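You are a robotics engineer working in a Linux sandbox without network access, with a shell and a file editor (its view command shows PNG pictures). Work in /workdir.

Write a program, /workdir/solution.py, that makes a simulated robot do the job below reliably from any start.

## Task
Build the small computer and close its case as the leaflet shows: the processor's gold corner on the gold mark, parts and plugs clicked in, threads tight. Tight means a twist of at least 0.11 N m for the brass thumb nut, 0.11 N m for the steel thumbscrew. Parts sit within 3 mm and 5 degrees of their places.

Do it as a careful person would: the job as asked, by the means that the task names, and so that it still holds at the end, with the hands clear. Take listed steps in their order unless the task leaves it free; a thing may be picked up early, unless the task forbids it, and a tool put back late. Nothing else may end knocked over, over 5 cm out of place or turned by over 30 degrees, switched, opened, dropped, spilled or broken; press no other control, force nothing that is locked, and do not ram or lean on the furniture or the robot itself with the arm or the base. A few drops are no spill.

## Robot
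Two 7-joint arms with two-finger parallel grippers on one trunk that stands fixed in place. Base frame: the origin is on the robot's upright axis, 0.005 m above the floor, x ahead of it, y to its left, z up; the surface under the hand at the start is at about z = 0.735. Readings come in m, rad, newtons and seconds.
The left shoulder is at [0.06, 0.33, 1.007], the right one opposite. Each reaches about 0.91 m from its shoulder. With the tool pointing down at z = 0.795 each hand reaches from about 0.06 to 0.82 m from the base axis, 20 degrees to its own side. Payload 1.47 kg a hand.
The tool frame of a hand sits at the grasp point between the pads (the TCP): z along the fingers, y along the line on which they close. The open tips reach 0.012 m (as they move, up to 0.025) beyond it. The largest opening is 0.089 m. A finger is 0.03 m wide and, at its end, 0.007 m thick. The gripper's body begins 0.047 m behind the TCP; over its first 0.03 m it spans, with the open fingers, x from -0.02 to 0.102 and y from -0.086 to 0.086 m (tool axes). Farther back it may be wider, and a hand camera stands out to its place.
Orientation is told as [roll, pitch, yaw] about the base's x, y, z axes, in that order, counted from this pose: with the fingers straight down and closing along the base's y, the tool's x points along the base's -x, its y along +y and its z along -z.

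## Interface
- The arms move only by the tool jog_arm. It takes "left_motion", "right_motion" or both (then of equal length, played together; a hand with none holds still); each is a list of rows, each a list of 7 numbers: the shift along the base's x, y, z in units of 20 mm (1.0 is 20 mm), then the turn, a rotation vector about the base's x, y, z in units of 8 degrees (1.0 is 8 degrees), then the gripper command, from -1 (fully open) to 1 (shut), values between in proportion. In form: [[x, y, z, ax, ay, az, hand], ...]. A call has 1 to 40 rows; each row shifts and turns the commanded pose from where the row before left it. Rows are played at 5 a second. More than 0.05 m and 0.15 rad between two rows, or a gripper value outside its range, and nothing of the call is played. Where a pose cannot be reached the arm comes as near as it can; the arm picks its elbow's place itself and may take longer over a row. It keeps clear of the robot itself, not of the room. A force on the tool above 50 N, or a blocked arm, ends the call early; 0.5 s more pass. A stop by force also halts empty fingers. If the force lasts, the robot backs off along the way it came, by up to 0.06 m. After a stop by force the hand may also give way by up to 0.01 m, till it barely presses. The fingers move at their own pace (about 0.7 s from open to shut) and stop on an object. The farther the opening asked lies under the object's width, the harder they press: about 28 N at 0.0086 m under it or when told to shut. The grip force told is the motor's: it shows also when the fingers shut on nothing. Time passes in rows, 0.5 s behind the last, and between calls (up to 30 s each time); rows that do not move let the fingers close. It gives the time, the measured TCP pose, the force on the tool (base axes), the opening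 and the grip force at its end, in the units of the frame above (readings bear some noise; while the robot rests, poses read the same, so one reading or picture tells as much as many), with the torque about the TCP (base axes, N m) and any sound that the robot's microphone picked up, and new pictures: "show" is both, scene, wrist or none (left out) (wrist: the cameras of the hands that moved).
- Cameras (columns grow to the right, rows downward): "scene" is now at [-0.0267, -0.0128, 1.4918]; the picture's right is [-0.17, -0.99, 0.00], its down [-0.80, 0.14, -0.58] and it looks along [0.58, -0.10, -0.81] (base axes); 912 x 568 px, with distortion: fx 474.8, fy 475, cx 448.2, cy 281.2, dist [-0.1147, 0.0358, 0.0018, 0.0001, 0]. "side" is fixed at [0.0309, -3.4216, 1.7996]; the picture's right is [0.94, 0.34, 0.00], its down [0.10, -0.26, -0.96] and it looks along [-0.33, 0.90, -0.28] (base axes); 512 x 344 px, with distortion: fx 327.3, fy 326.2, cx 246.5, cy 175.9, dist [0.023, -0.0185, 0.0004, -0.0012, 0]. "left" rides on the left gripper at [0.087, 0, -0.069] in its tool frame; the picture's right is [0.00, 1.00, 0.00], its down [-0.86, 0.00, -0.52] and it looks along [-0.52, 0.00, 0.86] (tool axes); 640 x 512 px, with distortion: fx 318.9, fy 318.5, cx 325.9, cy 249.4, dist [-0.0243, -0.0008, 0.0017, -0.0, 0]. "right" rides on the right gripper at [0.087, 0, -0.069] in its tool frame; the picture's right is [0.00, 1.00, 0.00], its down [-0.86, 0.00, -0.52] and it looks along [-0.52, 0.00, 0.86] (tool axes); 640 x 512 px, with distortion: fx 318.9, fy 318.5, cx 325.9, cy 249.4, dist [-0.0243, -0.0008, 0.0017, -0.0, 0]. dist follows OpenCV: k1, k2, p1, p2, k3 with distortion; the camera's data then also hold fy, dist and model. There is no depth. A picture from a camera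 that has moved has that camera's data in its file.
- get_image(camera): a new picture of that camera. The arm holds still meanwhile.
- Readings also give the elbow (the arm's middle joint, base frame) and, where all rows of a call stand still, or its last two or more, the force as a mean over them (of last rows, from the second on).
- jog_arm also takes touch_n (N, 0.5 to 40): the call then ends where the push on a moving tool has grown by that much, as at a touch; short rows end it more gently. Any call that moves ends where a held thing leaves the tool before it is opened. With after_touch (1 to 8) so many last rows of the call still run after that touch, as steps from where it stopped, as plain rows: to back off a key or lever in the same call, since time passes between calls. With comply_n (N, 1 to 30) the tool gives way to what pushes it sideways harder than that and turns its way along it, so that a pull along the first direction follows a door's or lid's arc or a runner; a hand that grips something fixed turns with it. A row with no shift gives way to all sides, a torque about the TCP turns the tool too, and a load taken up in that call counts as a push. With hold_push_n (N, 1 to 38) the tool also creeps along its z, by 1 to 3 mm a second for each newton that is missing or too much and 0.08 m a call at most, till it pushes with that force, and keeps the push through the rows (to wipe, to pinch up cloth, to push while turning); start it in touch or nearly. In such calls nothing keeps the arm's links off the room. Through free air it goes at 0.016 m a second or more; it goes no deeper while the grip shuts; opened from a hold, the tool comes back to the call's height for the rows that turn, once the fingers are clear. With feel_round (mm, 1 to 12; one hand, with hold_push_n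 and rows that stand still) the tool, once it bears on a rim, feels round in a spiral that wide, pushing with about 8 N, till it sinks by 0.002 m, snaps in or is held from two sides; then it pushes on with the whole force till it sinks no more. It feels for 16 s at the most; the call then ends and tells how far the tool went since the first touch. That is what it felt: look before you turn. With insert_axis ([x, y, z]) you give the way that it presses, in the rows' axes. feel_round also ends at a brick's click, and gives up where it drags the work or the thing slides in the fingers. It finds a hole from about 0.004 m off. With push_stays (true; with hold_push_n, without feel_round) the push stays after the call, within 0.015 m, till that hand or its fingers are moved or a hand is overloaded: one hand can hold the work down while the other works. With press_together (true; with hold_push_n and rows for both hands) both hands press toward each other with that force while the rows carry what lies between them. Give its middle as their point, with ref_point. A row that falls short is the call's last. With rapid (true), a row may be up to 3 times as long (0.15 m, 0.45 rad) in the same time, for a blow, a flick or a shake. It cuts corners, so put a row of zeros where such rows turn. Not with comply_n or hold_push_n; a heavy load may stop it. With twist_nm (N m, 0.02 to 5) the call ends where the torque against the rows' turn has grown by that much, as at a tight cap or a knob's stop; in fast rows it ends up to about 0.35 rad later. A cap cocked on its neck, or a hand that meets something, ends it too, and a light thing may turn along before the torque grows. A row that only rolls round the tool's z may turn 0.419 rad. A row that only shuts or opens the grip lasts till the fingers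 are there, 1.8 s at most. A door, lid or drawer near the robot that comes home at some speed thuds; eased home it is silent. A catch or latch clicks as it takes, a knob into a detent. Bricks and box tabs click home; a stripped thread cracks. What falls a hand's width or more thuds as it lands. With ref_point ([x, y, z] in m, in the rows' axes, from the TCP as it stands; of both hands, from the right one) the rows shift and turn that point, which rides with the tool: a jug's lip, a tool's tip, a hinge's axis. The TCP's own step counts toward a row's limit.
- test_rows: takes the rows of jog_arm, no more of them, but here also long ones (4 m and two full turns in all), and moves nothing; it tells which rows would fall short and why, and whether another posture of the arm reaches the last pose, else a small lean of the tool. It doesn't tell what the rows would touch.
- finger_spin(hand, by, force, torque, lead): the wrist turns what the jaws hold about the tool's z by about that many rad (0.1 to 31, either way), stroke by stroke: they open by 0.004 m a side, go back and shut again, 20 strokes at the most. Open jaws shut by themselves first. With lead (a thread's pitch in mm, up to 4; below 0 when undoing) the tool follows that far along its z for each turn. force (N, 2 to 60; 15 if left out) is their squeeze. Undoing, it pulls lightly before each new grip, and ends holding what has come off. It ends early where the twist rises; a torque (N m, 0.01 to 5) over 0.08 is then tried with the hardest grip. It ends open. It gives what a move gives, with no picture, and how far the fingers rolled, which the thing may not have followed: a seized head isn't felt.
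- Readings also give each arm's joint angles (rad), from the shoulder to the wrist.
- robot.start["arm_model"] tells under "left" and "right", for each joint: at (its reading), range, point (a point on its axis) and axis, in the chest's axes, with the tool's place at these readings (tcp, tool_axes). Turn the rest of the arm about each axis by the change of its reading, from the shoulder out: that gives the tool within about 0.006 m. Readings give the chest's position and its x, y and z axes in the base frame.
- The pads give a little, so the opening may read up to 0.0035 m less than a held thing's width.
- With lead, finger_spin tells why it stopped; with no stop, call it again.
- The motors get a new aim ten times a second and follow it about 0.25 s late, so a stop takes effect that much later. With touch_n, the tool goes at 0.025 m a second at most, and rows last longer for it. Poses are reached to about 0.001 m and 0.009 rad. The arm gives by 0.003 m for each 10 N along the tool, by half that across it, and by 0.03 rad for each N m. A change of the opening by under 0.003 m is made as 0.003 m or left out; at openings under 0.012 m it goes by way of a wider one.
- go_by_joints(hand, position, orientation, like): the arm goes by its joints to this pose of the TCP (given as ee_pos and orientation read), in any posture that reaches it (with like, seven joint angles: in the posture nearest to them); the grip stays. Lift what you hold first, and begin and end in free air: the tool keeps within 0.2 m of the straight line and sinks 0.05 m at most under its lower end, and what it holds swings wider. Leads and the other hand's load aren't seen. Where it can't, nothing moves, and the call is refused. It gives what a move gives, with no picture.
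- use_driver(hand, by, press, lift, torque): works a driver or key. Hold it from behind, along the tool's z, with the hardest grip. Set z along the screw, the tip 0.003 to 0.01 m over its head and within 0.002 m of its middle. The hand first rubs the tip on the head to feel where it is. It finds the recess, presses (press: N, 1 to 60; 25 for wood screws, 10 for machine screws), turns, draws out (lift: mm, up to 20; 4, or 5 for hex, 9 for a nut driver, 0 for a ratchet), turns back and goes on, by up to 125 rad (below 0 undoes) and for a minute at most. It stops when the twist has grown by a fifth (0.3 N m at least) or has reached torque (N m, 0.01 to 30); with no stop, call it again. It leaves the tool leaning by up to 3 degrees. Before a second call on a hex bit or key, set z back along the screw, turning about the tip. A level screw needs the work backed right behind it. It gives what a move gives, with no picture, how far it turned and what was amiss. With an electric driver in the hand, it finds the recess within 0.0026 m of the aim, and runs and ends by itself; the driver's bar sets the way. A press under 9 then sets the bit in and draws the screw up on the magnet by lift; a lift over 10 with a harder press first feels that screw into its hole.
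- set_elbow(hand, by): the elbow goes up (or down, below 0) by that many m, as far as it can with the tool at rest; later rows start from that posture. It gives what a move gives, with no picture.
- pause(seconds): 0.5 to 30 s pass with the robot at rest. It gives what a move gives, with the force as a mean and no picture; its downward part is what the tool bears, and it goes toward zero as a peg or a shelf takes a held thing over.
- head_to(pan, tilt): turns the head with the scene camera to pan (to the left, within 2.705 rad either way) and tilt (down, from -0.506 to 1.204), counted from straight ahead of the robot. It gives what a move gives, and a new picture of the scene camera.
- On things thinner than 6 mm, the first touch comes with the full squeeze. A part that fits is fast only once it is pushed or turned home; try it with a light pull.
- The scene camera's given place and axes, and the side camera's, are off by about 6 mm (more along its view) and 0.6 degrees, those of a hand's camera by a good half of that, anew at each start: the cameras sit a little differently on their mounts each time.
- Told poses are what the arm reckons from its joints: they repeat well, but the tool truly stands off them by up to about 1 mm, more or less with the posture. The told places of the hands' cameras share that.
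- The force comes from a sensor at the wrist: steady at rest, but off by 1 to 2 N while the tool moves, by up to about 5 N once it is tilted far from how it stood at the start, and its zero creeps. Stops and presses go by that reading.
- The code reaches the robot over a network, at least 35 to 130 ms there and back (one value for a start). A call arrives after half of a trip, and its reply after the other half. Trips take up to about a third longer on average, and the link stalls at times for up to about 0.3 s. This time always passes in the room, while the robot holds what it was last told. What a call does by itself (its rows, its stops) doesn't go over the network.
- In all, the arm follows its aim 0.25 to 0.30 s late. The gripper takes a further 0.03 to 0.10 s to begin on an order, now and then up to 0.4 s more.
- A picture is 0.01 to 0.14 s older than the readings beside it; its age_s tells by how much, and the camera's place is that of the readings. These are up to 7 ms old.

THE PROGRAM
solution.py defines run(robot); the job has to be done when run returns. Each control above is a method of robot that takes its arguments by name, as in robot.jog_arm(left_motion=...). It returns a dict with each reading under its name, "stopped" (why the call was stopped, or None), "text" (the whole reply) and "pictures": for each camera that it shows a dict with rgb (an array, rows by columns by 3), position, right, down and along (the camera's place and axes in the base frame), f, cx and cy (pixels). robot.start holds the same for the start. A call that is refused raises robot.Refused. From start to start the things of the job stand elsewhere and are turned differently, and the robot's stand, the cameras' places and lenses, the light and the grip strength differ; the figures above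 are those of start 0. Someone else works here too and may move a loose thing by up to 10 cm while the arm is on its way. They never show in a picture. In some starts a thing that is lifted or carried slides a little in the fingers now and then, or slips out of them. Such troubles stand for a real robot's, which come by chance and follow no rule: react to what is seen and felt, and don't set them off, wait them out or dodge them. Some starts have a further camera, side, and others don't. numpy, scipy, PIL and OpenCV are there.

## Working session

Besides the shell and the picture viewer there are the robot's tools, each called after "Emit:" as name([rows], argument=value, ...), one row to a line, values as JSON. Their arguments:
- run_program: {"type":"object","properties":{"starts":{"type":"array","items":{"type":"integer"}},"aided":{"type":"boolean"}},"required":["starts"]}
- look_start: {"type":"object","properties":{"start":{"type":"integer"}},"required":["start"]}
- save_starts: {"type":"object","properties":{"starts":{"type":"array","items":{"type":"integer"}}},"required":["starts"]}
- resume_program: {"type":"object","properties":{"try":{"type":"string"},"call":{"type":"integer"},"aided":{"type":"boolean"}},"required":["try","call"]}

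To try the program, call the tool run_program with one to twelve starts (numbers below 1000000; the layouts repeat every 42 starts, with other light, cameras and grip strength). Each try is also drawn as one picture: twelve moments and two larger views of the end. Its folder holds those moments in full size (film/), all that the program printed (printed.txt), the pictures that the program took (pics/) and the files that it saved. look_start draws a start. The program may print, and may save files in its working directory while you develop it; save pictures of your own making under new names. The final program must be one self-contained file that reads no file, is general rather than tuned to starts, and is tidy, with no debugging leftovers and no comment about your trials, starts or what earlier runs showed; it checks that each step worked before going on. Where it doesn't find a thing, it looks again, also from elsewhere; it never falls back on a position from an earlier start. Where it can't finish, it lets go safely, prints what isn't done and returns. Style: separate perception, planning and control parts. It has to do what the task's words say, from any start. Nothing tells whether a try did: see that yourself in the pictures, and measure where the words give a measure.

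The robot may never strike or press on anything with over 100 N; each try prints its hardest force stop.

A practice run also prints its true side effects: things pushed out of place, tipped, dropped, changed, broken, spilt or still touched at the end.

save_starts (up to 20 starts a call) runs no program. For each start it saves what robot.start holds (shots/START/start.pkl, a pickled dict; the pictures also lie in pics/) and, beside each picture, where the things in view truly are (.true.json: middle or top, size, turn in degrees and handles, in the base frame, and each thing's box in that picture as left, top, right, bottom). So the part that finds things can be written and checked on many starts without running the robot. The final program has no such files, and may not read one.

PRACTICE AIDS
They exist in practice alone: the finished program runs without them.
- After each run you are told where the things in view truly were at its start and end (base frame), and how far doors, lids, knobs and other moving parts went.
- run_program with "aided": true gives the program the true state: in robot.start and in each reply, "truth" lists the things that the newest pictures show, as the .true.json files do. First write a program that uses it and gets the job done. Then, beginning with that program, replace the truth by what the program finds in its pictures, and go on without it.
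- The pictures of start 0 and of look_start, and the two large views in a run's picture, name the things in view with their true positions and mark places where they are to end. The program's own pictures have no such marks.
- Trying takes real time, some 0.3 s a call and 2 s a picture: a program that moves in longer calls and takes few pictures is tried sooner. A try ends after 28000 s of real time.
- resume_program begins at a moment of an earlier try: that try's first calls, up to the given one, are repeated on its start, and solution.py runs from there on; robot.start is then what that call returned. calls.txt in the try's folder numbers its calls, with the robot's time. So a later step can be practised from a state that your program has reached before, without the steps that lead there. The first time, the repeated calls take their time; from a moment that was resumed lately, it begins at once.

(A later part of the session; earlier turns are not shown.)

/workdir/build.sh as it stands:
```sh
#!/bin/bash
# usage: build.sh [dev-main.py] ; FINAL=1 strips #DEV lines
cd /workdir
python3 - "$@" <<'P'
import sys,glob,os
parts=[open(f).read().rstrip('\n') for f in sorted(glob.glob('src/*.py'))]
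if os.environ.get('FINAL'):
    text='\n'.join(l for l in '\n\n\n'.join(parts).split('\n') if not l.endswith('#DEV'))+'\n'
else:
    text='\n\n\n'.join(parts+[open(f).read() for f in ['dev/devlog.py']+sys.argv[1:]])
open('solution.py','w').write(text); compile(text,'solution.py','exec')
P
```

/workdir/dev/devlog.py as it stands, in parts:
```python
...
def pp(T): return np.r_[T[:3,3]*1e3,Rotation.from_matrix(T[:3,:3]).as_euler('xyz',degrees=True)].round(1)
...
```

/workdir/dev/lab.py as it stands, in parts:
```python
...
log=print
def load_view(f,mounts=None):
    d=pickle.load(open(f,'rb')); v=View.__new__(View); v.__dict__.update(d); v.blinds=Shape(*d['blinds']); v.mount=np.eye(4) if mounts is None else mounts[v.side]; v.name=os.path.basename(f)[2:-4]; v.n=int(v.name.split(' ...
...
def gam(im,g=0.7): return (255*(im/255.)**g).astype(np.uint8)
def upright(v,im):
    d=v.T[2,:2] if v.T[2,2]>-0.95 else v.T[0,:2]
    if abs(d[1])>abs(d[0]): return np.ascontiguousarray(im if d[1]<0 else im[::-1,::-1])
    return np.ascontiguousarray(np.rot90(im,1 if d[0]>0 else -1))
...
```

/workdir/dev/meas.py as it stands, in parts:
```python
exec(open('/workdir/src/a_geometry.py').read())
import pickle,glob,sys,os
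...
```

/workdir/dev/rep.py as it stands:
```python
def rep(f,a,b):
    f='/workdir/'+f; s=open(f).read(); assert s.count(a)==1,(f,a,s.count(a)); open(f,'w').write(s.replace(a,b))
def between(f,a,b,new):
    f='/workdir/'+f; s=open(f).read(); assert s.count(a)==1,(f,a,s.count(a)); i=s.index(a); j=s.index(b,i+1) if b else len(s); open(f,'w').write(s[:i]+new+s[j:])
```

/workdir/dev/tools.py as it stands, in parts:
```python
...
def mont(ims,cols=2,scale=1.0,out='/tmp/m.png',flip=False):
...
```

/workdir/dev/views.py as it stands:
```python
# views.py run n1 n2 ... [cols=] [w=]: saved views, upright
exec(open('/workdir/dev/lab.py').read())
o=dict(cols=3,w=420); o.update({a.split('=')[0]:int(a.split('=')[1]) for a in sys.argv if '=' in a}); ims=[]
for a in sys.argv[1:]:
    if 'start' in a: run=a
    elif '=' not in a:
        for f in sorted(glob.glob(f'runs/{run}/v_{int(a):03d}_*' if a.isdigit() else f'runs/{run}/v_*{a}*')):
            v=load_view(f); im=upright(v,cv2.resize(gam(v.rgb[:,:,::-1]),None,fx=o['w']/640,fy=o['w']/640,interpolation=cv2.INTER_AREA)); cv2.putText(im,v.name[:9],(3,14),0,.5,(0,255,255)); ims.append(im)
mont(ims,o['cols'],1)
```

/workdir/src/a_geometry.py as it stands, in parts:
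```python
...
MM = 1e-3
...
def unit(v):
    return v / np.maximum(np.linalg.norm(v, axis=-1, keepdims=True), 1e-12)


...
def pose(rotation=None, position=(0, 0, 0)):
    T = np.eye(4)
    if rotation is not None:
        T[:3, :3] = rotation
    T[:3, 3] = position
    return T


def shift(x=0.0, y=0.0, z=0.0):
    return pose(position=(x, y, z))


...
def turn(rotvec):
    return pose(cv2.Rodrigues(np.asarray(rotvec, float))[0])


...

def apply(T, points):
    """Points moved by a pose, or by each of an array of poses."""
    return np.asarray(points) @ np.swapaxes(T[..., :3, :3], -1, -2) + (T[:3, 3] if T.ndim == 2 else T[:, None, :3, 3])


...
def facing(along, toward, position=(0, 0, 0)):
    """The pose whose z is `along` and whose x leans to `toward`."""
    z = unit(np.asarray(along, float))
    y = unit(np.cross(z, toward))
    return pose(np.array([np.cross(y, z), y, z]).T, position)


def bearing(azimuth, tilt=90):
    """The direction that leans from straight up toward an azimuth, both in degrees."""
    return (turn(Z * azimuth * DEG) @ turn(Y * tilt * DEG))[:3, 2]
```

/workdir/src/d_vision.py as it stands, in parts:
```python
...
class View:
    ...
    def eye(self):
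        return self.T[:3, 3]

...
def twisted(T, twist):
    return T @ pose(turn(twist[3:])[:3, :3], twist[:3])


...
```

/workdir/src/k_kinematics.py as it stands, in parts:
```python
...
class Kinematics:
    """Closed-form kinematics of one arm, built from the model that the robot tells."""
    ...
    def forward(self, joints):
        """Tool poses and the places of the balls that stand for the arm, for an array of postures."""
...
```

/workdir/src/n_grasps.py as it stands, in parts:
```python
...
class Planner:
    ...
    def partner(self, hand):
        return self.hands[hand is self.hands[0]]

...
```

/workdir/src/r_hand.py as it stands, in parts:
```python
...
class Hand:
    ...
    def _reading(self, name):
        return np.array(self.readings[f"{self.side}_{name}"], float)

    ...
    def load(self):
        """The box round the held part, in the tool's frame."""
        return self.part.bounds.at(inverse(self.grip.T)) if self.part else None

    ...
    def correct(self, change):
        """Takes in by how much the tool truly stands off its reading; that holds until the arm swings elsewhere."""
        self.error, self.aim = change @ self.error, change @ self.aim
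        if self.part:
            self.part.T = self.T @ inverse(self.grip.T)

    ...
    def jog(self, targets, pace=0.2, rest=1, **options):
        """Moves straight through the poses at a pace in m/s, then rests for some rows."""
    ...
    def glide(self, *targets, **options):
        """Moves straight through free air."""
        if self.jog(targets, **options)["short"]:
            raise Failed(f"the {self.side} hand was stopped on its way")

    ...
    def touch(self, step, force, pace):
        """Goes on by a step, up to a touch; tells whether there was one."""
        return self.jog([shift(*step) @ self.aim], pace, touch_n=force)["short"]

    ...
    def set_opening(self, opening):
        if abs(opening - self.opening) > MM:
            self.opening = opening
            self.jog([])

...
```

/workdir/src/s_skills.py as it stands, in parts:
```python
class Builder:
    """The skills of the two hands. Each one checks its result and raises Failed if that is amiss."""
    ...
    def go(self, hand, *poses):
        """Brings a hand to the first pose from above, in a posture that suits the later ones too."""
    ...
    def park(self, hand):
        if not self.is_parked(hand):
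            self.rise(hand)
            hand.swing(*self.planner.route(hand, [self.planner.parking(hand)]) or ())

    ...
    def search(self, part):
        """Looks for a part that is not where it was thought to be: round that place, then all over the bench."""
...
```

```bash
cd /workdir && cat src/c0_gripper.py src/m_paths.py; python3 dev/views.py 012_start0 163 165 248 012_start2 data-plug cols=4 w=400
```

```text
BLACK, DARK, GREY, STEEL, WHITE = (22, 22, 22), (48, 48, 50), (135, 138, 148), (150, 150, 145), (215, 212, 200)
BOARD_GREEN, CARD_GREEN, RED, BLUE = (25, 70, 38), (30, 100, 50), (175, 35, 32), (35, 65, 150)
BRASS, ORANGE, BENCH_BLUE, ZINC = (175, 130, 45), (180, 100, 40), (125, 170, 205), (105, 108, 105)

NICKEL = (150, 142, 125)
WIDEST = 0.0888
CAMERA_ON_TOOL = facing((-0.517, 0, 0.856), Y, (0.087, 0, -0.069))


def strut(a, b, thickness, width):
    """A link of the gripper between two points (y, z) in mm."""
    a, b = np.array(a), np.array(b)
    link = box(width, np.linalg.norm(b - a) + 0.8 * thickness, thickness, DARK, sharp=False)
    return moved(shift_mm(0, *(a + b) / 2) @ turn(X * np.arctan2(*(b - a)[::-1])), link)


def tip_reach(opening):
    """How far the finger tips stand beyond the TCP: they swing on links 55 mm long."""
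    return np.sqrt(0.055 ** 2 - (opening / 2 - 0.009) ** 2) - 0.0299


@functools.lru_cache(200)
def gripper_shape(opening):
    """The hand in its tool frame; the two pads come first."""
    h, t = opening / 2 / MM, tip_reach(opening) / MM
    pivot, knuckle, elbow = (h + 9.5, t - 45), (h + 26, t - 60), (48 + h - h * h / 170, -42 - 0.2 * h - h * h / 125)
    finger = (box(31, (h, h + 6.8), (t - 39, t), DARK, sharp=False)
              + box(17, (h + 6, h + 13), (t - 42, t - 6), DARK, sharp=False)
              + strut(pivot, knuckle, 14, 17) + strut(knuckle, elbow, 12, 14) + strut(pivot, (20, -76), 13, 27))
    body = (box((-24, 31), 102, (-75, -48), WHITE, sharp=False) + box(78, 106, (-150, -75), WHITE, sharp=False)
            + rod(0, 0, (-250, -150), 90, WHITE, sharp=False))
    camera = box(29, 30, 29, DARK, sharp=False) + box((-70, 0), 14, 14, DARK, sharp=False)
    fingers = [solid for pair in zip(finger, moved(turn(Z * np.pi), finger)) for solid in pair]
    return Shape.of(fingers, body, moved(shift_mm(94, 0, -82) @ turn(Y * -31 * DEG), camera))
HAND_BALLS = np.array([(0, side * y, z, r) for side in (-1, 1)
                       for y, z, r in ((0.015, 0.005, 0.025), (0.04, -0.005, 0.025), (0.06, -0.055, 0.03))]
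                      + [(0, 0, -0.09, 0.055), (0.094, 0, -0.082, 0.025)])
FOLLOW_LIMIT = 1.0


class Reach:
    """Postures and joint paths of one arm that keep off the obstacles and off the other arm's balls."""

    def __init__(self, kinematics, obstacles, other_balls=None, load=None):
        self.kinematics, self.obstacles, self.other_balls = kinematics, obstacles, other_balls
        self.hand_balls = HAND_BALLS if load is None else np.vstack([HAND_BALLS, np.c_[load.corners(), np.full(8, 0.005)]])

    def balls(self, joints):
        """Places (postures by balls) and radii of the balls of the arm, then of the hand and its load."""
        tools, places = self.kinematics.forward(joints)
        return (np.concatenate([places, apply(tools, self.hand_balls[:, :3])], 1),
                np.r_[self.kinematics.ball_radii, self.hand_balls[:, 3]])

    def room(self, joints, with_hand=True):
        """The clearance of each ball in each posture; without the hand, that counts against the other arm only."""
        places, radii = self.balls(joints)
        count = len(radii) if with_hand else len(self.kinematics.ball_radii)
        room = np.ones(places.shape[:2])
        room[:, :count] = self.obstacles.distance(places[:, :count])
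        if self.other_balls is not None:
            others, other_radii = self.other_balls
            apart = cdist(places.reshape(-1, 3), others.reshape(-1, 3)) - np.tile(other_radii, len(others))
            room = np.minimum(room, apart.min(1).reshape(room.shape))
        return room - radii

    def hand_room(self, T):
        """The clearance of the hand and its load at a tool pose, or at each of an array of them."""
        return (self.obstacles.distance(apply(T, self.hand_balls[:, :3])) - self.hand_balls[:, 3]).min(-1)

    def above(self, T):
        """The tool pose, raised until the hand and its load are clear of the obstacles."""
        poses = np.array([shift(z=height) @ T for height in np.arange(0, 0.25, 0.01)])
        room = self.hand_room(poses)
        return poses[np.argmax(room > min(0.02, room.max() - 0.003))]

    def strain(self, joints):
        """How awkward each posture is."""
        swivel = self.kinematics.swivel(self.kinematics.forward(joints)[1])
        return (0.5 * swivel ** 2 + 0.06 * joints[:, 2] ** 2 + 0.04 * joints[:, 4] ** 2
                + 8 * np.maximum(0, 0.25 - self.kinematics.margin(joints))
                + 3 * np.maximum(0, 0.8 - joints[:, 3]) + 2 * np.maximum(0, 0.35 - np.abs(joints[:, 5])))

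    def posture(self, poses, near=None, pull=0.05):
        """The best posture at the first pose from which the tool can go straight through the others, and its cost."""
        costs, later = 0, None
        for T in reversed(poses):
            joints = self.kinematics.postures(T)
            if not len(joints):
                return None, np.inf
            own = self.strain(joints)
            keep = np.argsort(own)[:70]
            joints, room = joints[keep], self.room(joints[keep], with_hand=False).min(1)
            own = np.where(room > 0.005, own[keep] + 20 * np.maximum(0, 0.04 - room), np.inf) / len(poses)
            if later is not None:
                change = np.abs(joints[:, None] - later).max(2)
                own += (costs + np.where(change < FOLLOW_LIMIT, change ** 2, np.inf)).min(1)
            costs, later = own, joints
        if near is not None:
            costs = costs + pull * np.abs(later - near).max(1)
        return later[costs.argmin()], costs.min()

    def passable(self, start, end):
        """Whether the straight way between two postures is free."""
        room = self.room(np.linspace(start, end, 4 + int(np.abs(end - start).max() / 0.08)))
        return np.all(room > np.minimum(0.025, room[[0, -1]].min(0) - 0.004))

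    def legs(self, start, end):
        """The straight way between two postures, cut into legs that are as direct as the robot demands."""
        tips, middle = self.kinematics.forward(np.linspace(start, end, 15))[0][:, :3, 3], (start + end) / 2
        if (tips[:, 2].min() > tips[[0, -1], 2].min() - 0.04
                and np.linalg.norm(tips - np.linspace(tips[0], tips[-1], 15), axis=1).max() < 0.17):
            return [end]
        return self.legs(start, middle) + self.legs(middle, end)

    def stopovers(self, start, end):
        """Postures near the way between two others, with the tool raised or drawn in."""
        for arm_share, roll_share in ((0, 0), (1, 1), (0.5, 0.5), (0, 1), (1, 0), (0.5, 0), (0.5, 1)):
            joints = start + (end - start) * np.r_[[arm_share] * 6, roll_share]
            T = self.kinematics.forward(joints)[0][0]
            inward = unit((0.4, self.kinematics.shoulder[1] * 0.7, T[2, 3]) - T[:3, 3])
            for offset in (0 * Z, 0.07 * Z, 0.16 * Z, -0.1 * T[:3, 2], 0.04 * Z + 0.14 * inward, 0.22 * Z + 0.12 * inward):
                options = self.kinematics.postures(shift(*offset) @ T)
                if len(options):
                    options = options[np.argsort(np.sum((options - joints) ** 2, 1))[:30]]
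                    yield options[np.minimum(self.room(options).min(1), 0.04).argmax()]

    def route(self, start, end):
        """Postures to pass through on the way from one to another, or None."""
        if self.passable(start, end):
            return self.legs(start, end)
        nodes = np.array([start, end, *(joints for joints in self.stopovers(start, end) if self.room(joints).min() > 0.015)])
        times = 0.9 + cdist(nodes, nodes)
        for _ in range(250):
            length, before = dijkstra(times, indices=0, return_predecessors=True)
            if not np.isfinite(length[1]):
                break
            path = [1]
            while path[0]:
                path.insert(0, before[path[0]])
            blocked = next((leg for leg in zip(path, path[1:]) if not self.passable(*nodes[list(leg)])), None)
            if blocked is None:
                return [joints for leg in zip(path, path[1:]) for joints in self.legs(*nodes[list(leg)])]
            times[blocked] = np.inf
        return None


def tool_to_see(target, direction, distance, toward):
    """The tool pose that puts the camera at a distance from the target, on the `toward` side of the fingers."""
    sight = facing(-direction, toward, target + direction * distance)
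    return sight @ turn(Z * np.pi / 2) @ turn(X * -8 * DEG) @ inverse(CAMERA_ON_TOOL)
```

View /tmp/m.png

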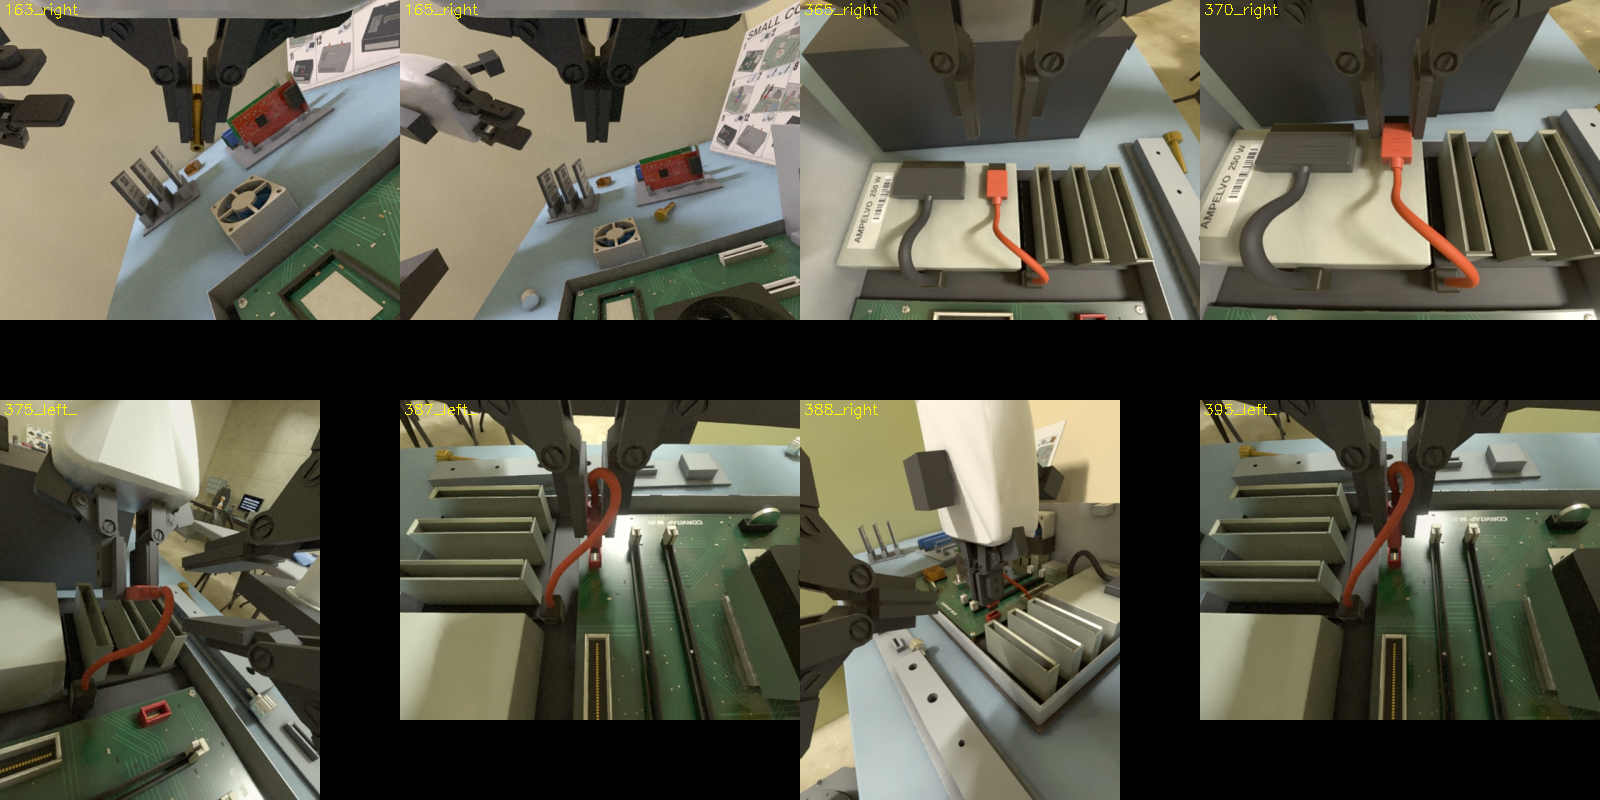

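```bash
cd /workdir && sed -n '/^PART data/,/^PART power/p' runs/012_start2/log.txt | sed 's/  */ /g' | cut -c1-230 | tail -18; cat > /tmp/q.py <<'E'
exec(open('/workdir/dev/lab.py').read())
def crop(run,n,box,s=8):
    v=load_view(glob.glob(f'runs/{run}/v_{n:03d}_*')[0]); im=upright(v,gam(v.rgb[:,:,::-1],.55)); x0,y0,x1,y1=box
    return cv2.resize(im[y0:y1,x0:x1],None,fx=s,fy=s,interpolation=cv2.INTER_CUBIC)
r='012_start2'
mont([crop(r,375,(215,480,285,535),7),crop(r,387,(280,190,360,290),5),crop(r,388,(260,250,360,350),5),crop(r,395,(280,190,360,290),5),crop(r,365,(280,245,350,335),5),crop(r,375,(180,270,290,350),4)],3,1)
E
python3 /tmp/q.py
```

```text
 #386 t=754.3 R go_ p [ 470.9 -224.9 865.9] err [-1. -0.5 -0.9] F [-0.3 -0.1 1.2] w 0.0 
 anchor 0.61 1472 [-0.34 0.18 0.58 0.12 -0.15 -0.05] 0.58 1253 [ 0.4 0.05 0.07 0.02 -0.18 -0.09]
 follow data plug near 0.49 far 0.48 c 0.48 n 216 moved [-1.12 0.58 -0.11 0.37 -0.58 -0. ]
 over seat [-0.19 -1.05 14.64 -0.03 0.67 -0.07]
 #389 t=756.4 L jog p [ 573.7 -142.2 809.8] err [-0. -1.1 0.4] F [-0.8 -0.8 0.4] w 8.5 
 #390 t=757.9 L jog {'touch_n': 3} p [ 573.8 -142.1 808.2] err [ 0.1 -1. 10.7] F [ 0.1 -1.3 0. ] w 8.5 stopped in row 5 (left hand): TOUCH 
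 down? [-0.13 -1.21 7.7 -0.26 0.16 -0.13]
 #391 t=759.9 L jog {'hold_push_n': 7} p [ 573.8 -142.1 807.7] err [-0. -0. -0.5] F [-2.2 0.4 6.5] w 8.5 
 down? [-0.09 -1.25 7.2 -0.32 0.1 -0.13]
 #392 t=764.7 L jog {'hold_push_n': 7, 'feel_round': 3} p [ 572.7 -141.3 807.5] err [-1.1 0.8 -0.2] F [ 0.4 -1. -0.2] w 8.5 stopped in row 7 (left hand): it sank and bears again, or is held from two sides {'the left tool went sinc
 down? [-0.33 -1.13 7.14 -1.46 -0.94 0.3 ]
 #393 t=770.3 L jog {'hold_push_n': 7, 'feel_round': 3} p [ 571.8 -141.1 807.2] err [-0.9 0.3 -0.3] F [0.1 0. 0.9] w 8.5 stopped in row 7 (left hand): it sank and bears again, or is held from two sides {'the left tool went since t
 down? [-0.28 -1.01 7.01 -2.01 -2.16 1.31]
 #394 t=771.5 L jog p [ 571.5 -140.7 813.2] err [-0.3 0.3 -1.9] F [ 1.9 -1.9 -0.4] w 8.5 
FAILED data plug it did not go into its seat
 #396 t=772.5 L jog p [ 571.7 -140.6 814.6] err [-0.1 0.4 -0.5] F [ 0. 0.2 -0.2] w 18.4 
 #397 t=773.7 L jog p [ 572.1 -140.6 865.3] err [0.2 0.4 0.2] F [ 0.2 0.2 -0.3] w 18.4 
PART power plug cpu 71
```

View /tmp/m.png

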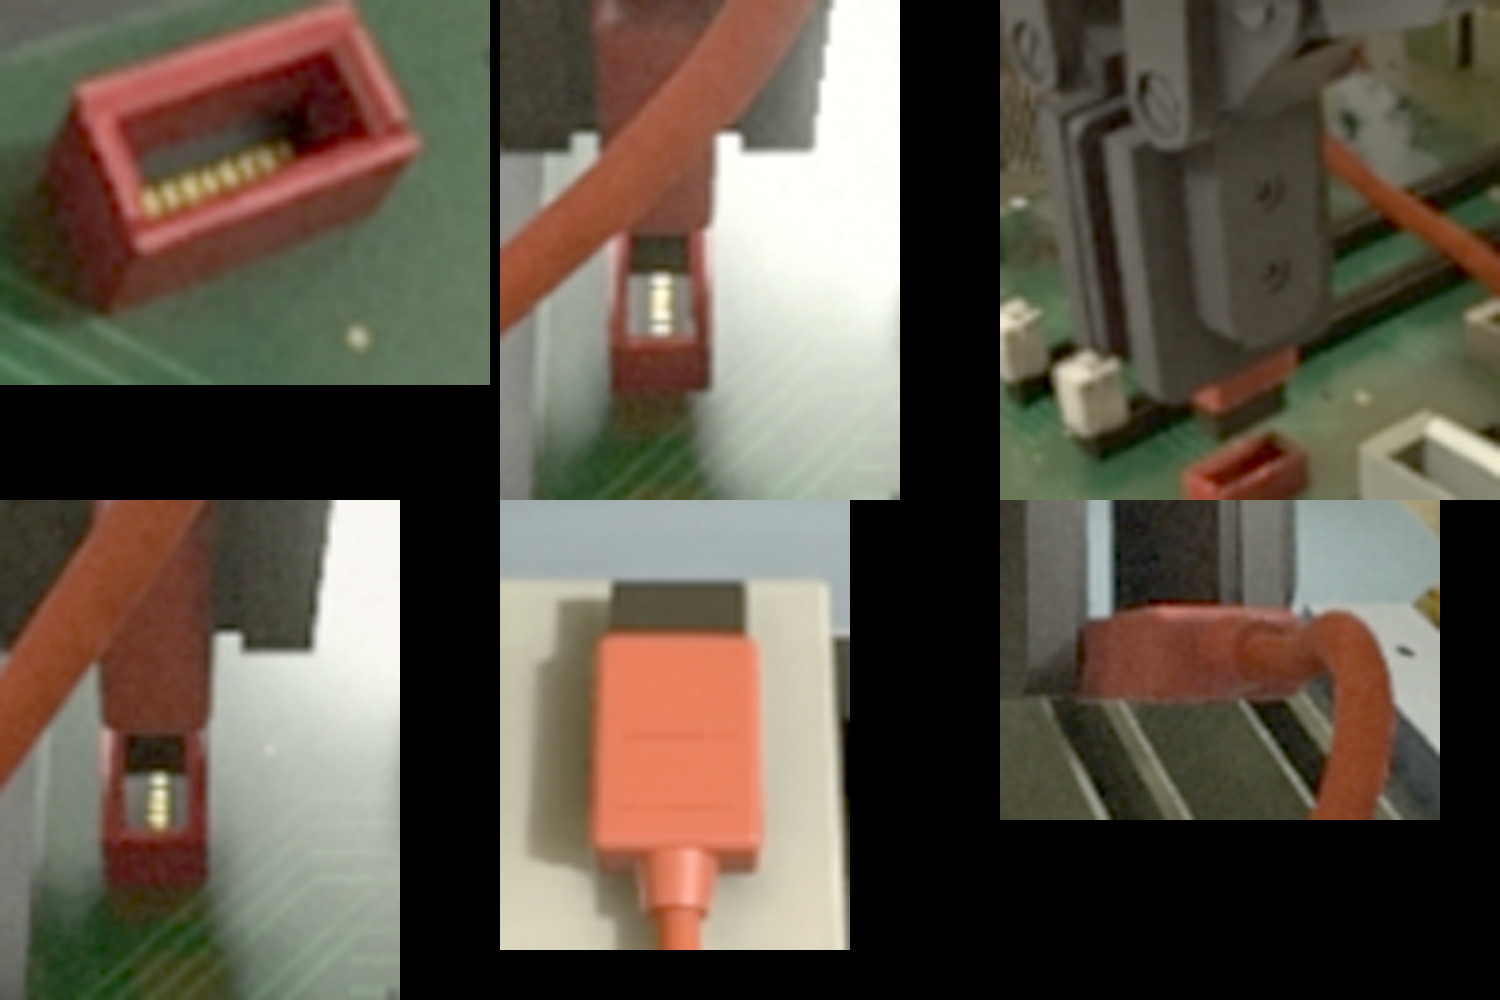

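```bash
cd /workdir && cat src/k_kinematics.py; cat > /tmp/q.py <<'E'
exec(open('/workdir/dev/lab.py').read())
import re
from scipy.optimize import nnls
A=[];b=[]
for r in (0,1,2):
    st=pickle.load(open(f'shots/{r}/start.pkl','rb'))
    chest=pose(Rotation.from_matrix(np.array(st["chest axes"]).T).as_matrix(), st["chest position"])
    K={s:Kinematics(st['arm_model'][s],chest) for s in('left','right')}
    L=open(f'runs/012_start{r}/log.txt').read().split('\n')
    for i,l in enumerate(L):
        if l.startswith('  clicked'):
            j=i-1; rows=[]
            while L[j].startswith('      #') : rows.append(L[j]); j-=1
            if len(rows)<6: continue
            side='left' if ' L ' in rows[0] else 'right'; n=int(re.search(r'#(\d+)',rows[-1])[1])
            f=[f for f in sorted(glob.glob(f'runs/012_start{r}/v_*_{side}_*')) if int(os.path.basename(f)[2:5])<n][-1]; q=pickle.load(open(f,'rb'))['q']
            D=np.array([[np.array(x.split(),float) for x in re.findall(r'\[([^\]]*)\]',l)[:3]] for l in rows])
            T=K[side].forward(q+np.vstack([np.zeros(7),1e-4*np.eye(7)]))[0]; J=(T[1:,:3,3]-T[0,:3,3]).T/1e-4
            e,F=D[1,1]-D[-1,1],D[1,2]-D[-1,2]
            M=np.c_[J*(J.T@F)*1e3,F*[1,1,0],F*[0,0,1]]; A.append(M); b.append(e)
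            print(r,side,f[-14:],e,F,'menagerie',M[:,:7]@(1/np.array([1500,1500,1000,1000,1000,800,800])))
A=np.vstack(A);b=np.concatenate(b)
G=np.zeros((9,5)); G[[0,1],0]=1;G[[2,3,4],1]=1;G[[5,6],2]=1;G[7,3]=1;G[8,4]=1
x,res=nnls(A@G,b); print(1/x[:3],x[3:],(A@G@x-b).reshape(-1,3))
E
python3 /tmp/q.py
```

```text
# ======================================================================================
# Planning: postures, paths, grasps and viewpoints
# ======================================================================================

class Kinematics:
    """Closed-form kinematics of one arm, built from the model that the robot tells."""

    def __init__(self, model, chest):
        self.at = np.array(model["at"])
        self.low, self.high = np.array(model["range"]).T
        self.points = apply(chest, model["point"])
        self.axes = unit(np.array(model["axis"]) @ chest[:3, :3].T)
        tool_axes = Rotation.from_matrix(np.array(model["tool_axes"]).T).as_matrix()
        self.tool = chest @ pose(tool_axes, model["tcp"])
        shoulder, upper, elbow, wrist, flange = self.points[[0, 2, 3, 4, 6]]
        hinge, ahead, across = self.axes[3], self.axes[4] * np.sign(self.axes[4] @ (wrist - elbow)), self.axes[5]
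        balls = [(2, elbow, 0.06), (4, wrist, 0.055), (1, shoulder - 0.07 * self.axes[1], 0.065),
                 (2, (shoulder + upper) / 2, 0.065), (3, elbow + 0.095 * hinge, 0.06),
                 (3, wrist - 0.27 * ahead + 0.07 * hinge, 0.055), (4, wrist + 0.035 * across, 0.055),
                 (4, wrist - 0.085 * ahead + 0.035 * across, 0.05), (5, wrist - 0.02 * across, 0.055),
                 (5, flange - self.axes[6] * ((flange - wrist) @ self.axes[6]), 0.055), (5, flange, 0.05)]
        balls += [(3, wrist - back * ahead, 0.055) for back in (0.12, 0.18, 0.25)]
        self.ball_links, self.ball_places, self.ball_radii = (np.array(column) for column in zip(*balls))
        self.shoulder = shoulder

    def forward(self, joints):
        """Tool poses and the places of the balls that stand for the arm, for an array of postures."""
        angles = np.atleast_2d(joints) - self.at
        T, places = np.eye(4), np.zeros((len(angles), len(self.ball_links), 3))
        for link, (axis, point, angle) in enumerate(zip(self.axes, self.points, angles.T)):
            step = np.tile(np.eye(4), (len(angles), 1, 1))
            step[:, :3, :3] = axis_rotations(axis, angle)
            step[:, :3, 3] = point - step[:, :3, :3] @ point
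            T = T @ step
            places[:, self.ball_links == link] = apply(T, self.ball_places[self.ball_links == link])
        return T @ self.tool, places

    @staticmethod
    def _two_turns(first, second, v, w, branch):
        """Angles a, b with rot(first, a) rot(second, b) v = w for square axes (NaN if none)."""
        along_first, along_second = w @ first, v @ second
        with np.errstate(invalid="ignore"):
            across = branch * np.sqrt(np.sum(v * v, -1) - along_first ** 2 - along_second ** 2 + 1e-9)
        middle = np.outer(along_first, first) + np.outer(along_second, second) \
            + np.outer(across, np.cross(first, second))
        return angle_about(first, middle, w), angle_about(second, v, middle)

    def postures(self, T, count=150):
        """All postures within the joints' ranges that reach T, sampled along the last joint."""
        S, E, W, F = self.points[[0, 3, 4, 6]]
        a = self.axes
        t7 = np.tile(np.linspace(self.low[6], self.high[6], count) - self.at[6], 4)
        wrist_branch, shoulder_branch = np.repeat([[1, 1, -1, -1], [1, -1, 1, -1]], count, axis=1)
        G = T @ inverse(self.tool)
        R6 = G[:3, :3] @ axis_rotations(a[6], -t7)
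        reach = S - apply(G, F) - R6 @ (W - F)
        upper, fore = np.linalg.norm(S - E), np.linalg.norm(W - E)
        bend = angle_about(a[3], S - E, W - E)
        with np.errstate(invalid="ignore"):
            t4 = np.sign(bend) * np.arccos((upper ** 2 + fore ** 2 - np.sum(reach ** 2, 1)) / (2 * upper * fore)) - bend
        t5, t6 = self._two_turns(a[4], a[5], np.einsum("nji,nj->ni", R6, reach),
                                 axis_rotations(a[3], -t4) @ (S - E) + E - W, wrist_branch)
        R3 = R6 @ axis_rotations(a[5], -t6) @ axis_rotations(a[4], -t5) @ axis_rotations(a[3], -t4)
        t1, t2 = self._two_turns(a[0], a[1], np.tile(a[2], (len(t7), 1)), R3 @ a[2], shoulder_branch)
        t3 = angle_about(a[2], a[1], axis_rotations(a[1], -t2) @ axis_rotations(a[0], -t1) @ R3 @ a[1])
        middle = (self.low + self.high) / 2
        joints = middle + wrap(np.stack([t1, t2, t3, t4, t5, t6, t7], 1) + self.at - middle)
        return joints[self.margin(joints) > 0]

    def margin(self, joints):
        """How far each posture is from the nearest end of a joint's range."""
        return np.minimum(joints - self.low, self.high - joints).min(-1)

    def swivel(self, places):
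        """How far the elbow is swung from straight up, about the line from shoulder to wrist."""
        elbow, line = places[:, 0] - self.shoulder, unit(places[:, 1] - self.shoulder)
        side = unit(np.cross(Z, line))
        return np.arctan2(np.sum(elbow * side, 1), np.sum(elbow * np.cross(line, side), 1))
0 left sound-card.pkl [ 5.3 -2.4 19.8] [-2.9  1.6 23.4] menagerie [ 4.37 -2.16  9.89]
0 left twork-card.pkl [ 5.6 -1.8 18.2] [-1.3  0.8 20.8] menagerie [ 4.33 -1.7   8.89]
0 left t_case-fan.pkl [ 5.5 -4.1 18.6] [ 0.   0.9 18.9] menagerie [ 3.53 -1.76  9.8 ]
1 right _heat-sink.pkl [ 4.1  3.6 15.1] [-2.8 -2.5 21.6] menagerie [3.43 2.93 6.49]
1 left sound-card.pkl [ 4.3 -3.5 19.5] [-2.3  1.9 24.7] menagerie [ 4.53 -2.57 10.23]
1 left twork-card.pkl [ 5.3 -2.9 19.9] [-2.8  1.5 25.7] menagerie [ 4.71 -2.57 10.21]
1 left t_case-fan.pkl [ 4.3 -4.4 18.5] [ 0.4 -2.1 16.9] menagerie [ 2.34 -3.05  9.21]
2 right _heat-sink.pkl [ 5.   4.2 17.5] [-1.  -1.2 20.5] menagerie [4.23 2.69 8.16]
2 left sound-card.pkl [ 4.3 -2.9 19.1] [-2.7  0.8 21.4] menagerie [ 3.69 -2.11 10.17]
2 left twork-card.pkl [ 5.  -2.5 19.7] [-2.5  1.4 21.1] menagerie [ 4.03 -1.48  9.53]
2 right t_case-fan.pkl [ 3.8  1.9 17.3] [ 0.  -0.4 16.6] menagerie [3.1  1.05 9.07]
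[ 803.48 4335.54  118.06] [0.   0.29] [[-0.21 -0.18  0.07]
 [-0.23 -0.47 -0.44]
 [-0.4   1.12  0.12]
 [-0.21 -0.55 -0.32]
 [ 1.04  0.41  1.11]
 [ 0.1  -0.16  0.89]
 [-0.1  -0.56 -1.05]
 [ 0.16 -0.59 -0.69]
 [ 0.4   0.29  0.71]
 [-0.11  0.71 -0.92]
 [ 1.14  0.03 -0.11]]
```

```bash
cd /workdir && cat > /tmp/q.py <<'E'
exec(open('/workdir/dev/lab.py').read())
for r in ('011_start0','012_start0','011_start1','012_start1'):
    M,C=pickle.load(open(f'runs/{r}/cal.pkl','rb')); print(r,pp(M['left']),pp(M['right']),pp(C))
E
python3 /tmp/q.py
python3 - <<'E'
import os; os.chdir('/workdir')
exec(open('dev/rep.py').read())
rep('src/r_hand.py','''        self.error, self.aim = change @ self.error, change @ self.aim
''','''        self.error, self.aim = rigid(change @ self.error), rigid(change @ self.aim)
''')
rep('src/a_geometry.py','''def apply(T, points):''','''def rigid(T):
    """The pose without the rounding errors that long chains of products gather."""
    return pose(Rotation.from_matrix(T[:3, :3]).as_matrix(), T[:3, 3])


def apply(T, points):''')
rep('src/d_vision.py','''    return T @ pose(turn(twist[3:])[:3, :3], twist[:3])''','''    return rigid(T @ pose(turn(twist[3:])[:3, :3], twist[:3]))''')
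E
cat > dev/x_stiff.py <<'E'
def run(robot):
    B=Builder(robot); src='/workdir/runs/012_start0/'
    for t,T in zip(B.scene.things,pickle.load(open(src+'found.pkl','rb'))): t.T=T
    D=[];P=[]; rnd=np.random.default_rng(0)
    def rec(h,tag,L=D): L.append(dict(tag=tag,side=h.side,aim=h.aim,T=h.T,q=h.joints,F=h.force,M=h._reading('moment')))
    for h,pts in zip(B.hands,(((0.68,0.16,90),(0.47,0.16,0)),((0.74,-0.24,-90),(0.47,0.16,45)))):
        B.park(B.planner.partner(h)); h.set_opening(0)
        for x,y,yaw in pts:
            T=facing(-Z,bearing(yaw),(x,y,B.scene.level+0.0244+0.02)); B.go(h,T)
            for k in range(5):
                goal=shift(*rnd.normal(size=2)*0.002,-0.008)@T
                h.glide(T); h.glide(goal,pace=0.02,rest=2); rec(h,(k,0,goal),P)
                for i in range(3):
                    h.glide(shift(*(goal-h.T)[:2,3],-0.0005*(k%2))@h.aim,pace=0.02,rest=2); rec(h,(k,i+1,goal),P)
                h.glide(shift(z=-0.004)@h.aim,pace=0.02,rest=2); rec(h,(k,4,goal),P)
            rec(h,'free'); h.touch(-Z*0.02,3,0.01); rec(h,'touch'); A=h.aim
            u=unit((A[:3,3]-h.kinematics.shoulder)*(1,1,0)); v=np.cross(Z,u)
            for d,o,s in ((3,0,0),(6,0,0),(6,2,0),(12,4,0),(12,4,1.5),(12,4,-1.5),(12,6,0),(12,2,0),(20,6,0),(20,6,2),(20,9,-2),(20,3,0),(28,9,0),(10,3,0),(3,1,0),(0,0,0)):
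                h.jog([shift(*(-d*Z-o*u+s*v)*MM)@A],pace=0.02,rest=3); rec(h,(d,o,s))
            h.glide(T)
    pickle.dump((D,P),open('stiff.pkl','wb'))
E
./build.sh dev/x_stiff.py
```

```text
011_start0 [-1.7  0.3 -6.7 -0.2 -0.2 -0.1] [ 1.3  1.  -5.4 -0.  -0.  -0.2] [550.6 -60.2 734.4  -0.    0.  -13.7]
012_start0 [-1.6  0.3 -6.6 -0.2 -0.2 -0.1] [ 1.2  1.  -5.2 -0.  -0.  -0.2] [550.6 -60.3 734.2  -0.    0.  -13.7]
011_start1 [ 4.3  5.  -2.  -0.  -0.  -0. ] [-1.2  0.9  4.8 -0.   0.2 -0.3] [ 516.6 -107.3  741.     0.     0.    -9.6]
012_start1 [ 4.5  5.  -2.2 -0.1 -0.  -0. ] [-1.2  1.1  4.7  0.   0.2 -0.3] [ 516.6 -107.3  741.2    0.     0.    -9.6]
```

Emit:
run_program(starts=[0], aided=true)

```text
start 0: the program ran to its end; ended at 307 s after 211 calls; force stops 1, the hardest at 53 N; side effects: none; picture: runs/013_start0/film.png
truly, at the start (base frame, m): black case hood middle [0.526, -0.434, 0.811], turned 178.0 degrees; square processor middle [0.415, 0.077, 0.753], turned -104.0 degrees; low fan cooler middle [0.462, 0.261, 0.755], turned -102.0 degrees; blue memory module middle [0.751, 0.386, 0.757], turned -113.0 degrees; blue memory module middle [0.737, 0.351, 0.757], turned -113.0 degrees; green network card middle [0.719, 0.306, 0.778], turned -113.0 degrees; red sound card middle [0.702, 0.263, 0.778], turned -113.0 degrees; solid-state disk middle [0.552, 0.373, 0.79], turned -108.0 degrees; solid-state disk middle [0.514, 0.386, 0.79], turned -108.0 degrees; solid-state disk middle [0.476, 0.398, 0.79], turned -108.0 degrees; clock cell middle [0.401, 0.022, 0.749], turned -104.0 degrees; brass thumb nut middle [0.733, 0.145, 0.742], turned -134.0 degrees; brass thumb nut middle [0.366, 0.149, 0.742], turned -28.0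 degrees; orange heat sink middle [0.612, 0.466, 0.745], turned -45.0 degrees; white case fan middle [0.555, 0.182, 0.747], turned 76.0 degrees; black power plug middle [0.572, -0.214, 0.786], turned 76.0 degrees
truly, at the end (base frame, m): black case hood middle [0.526, -0.434, 0.811], turned 178.0 degrees; square processor middle [0.415, 0.077, 0.753], turned -104.0 degrees; low fan cooler middle [0.462, 0.261, 0.755], turned -102.0 degrees; blue memory module middle [0.751, 0.386, 0.757], turned -113.0 degrees; blue memory module middle [0.737, 0.351, 0.757], turned -113.0 degrees; green network card middle [0.719, 0.306, 0.778], turned -113.0 degrees; red sound card middle [0.702, 0.263, 0.778], turned -113.0 degrees; solid-state disk middle [0.552, 0.373, 0.79], turned -108.0 degrees; solid-state disk middle [0.514, 0.386, 0.79], turned -108.0 degrees; solid-state disk middle [0.476, 0.398, 0.79], turned -108.0 degrees; clock cell middle [0.401, 0.022, 0.749], turned -104.0 degrees; brass thumb nut middle [0.733, 0.145, 0.742], turned -134.0 degrees; brass thumb nut middle [0.366, 0.149, 0.742], turned -28.0 degrees; orange heat sink middle [0.612, 0.466, 0.745], turned -45.0 degrees; white case fan middle [0.555, 0.182, 0.747], turned 76.0 degrees; black power plug middle [0.572, -0.214, 0.786], turned 76.0 degrees
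```

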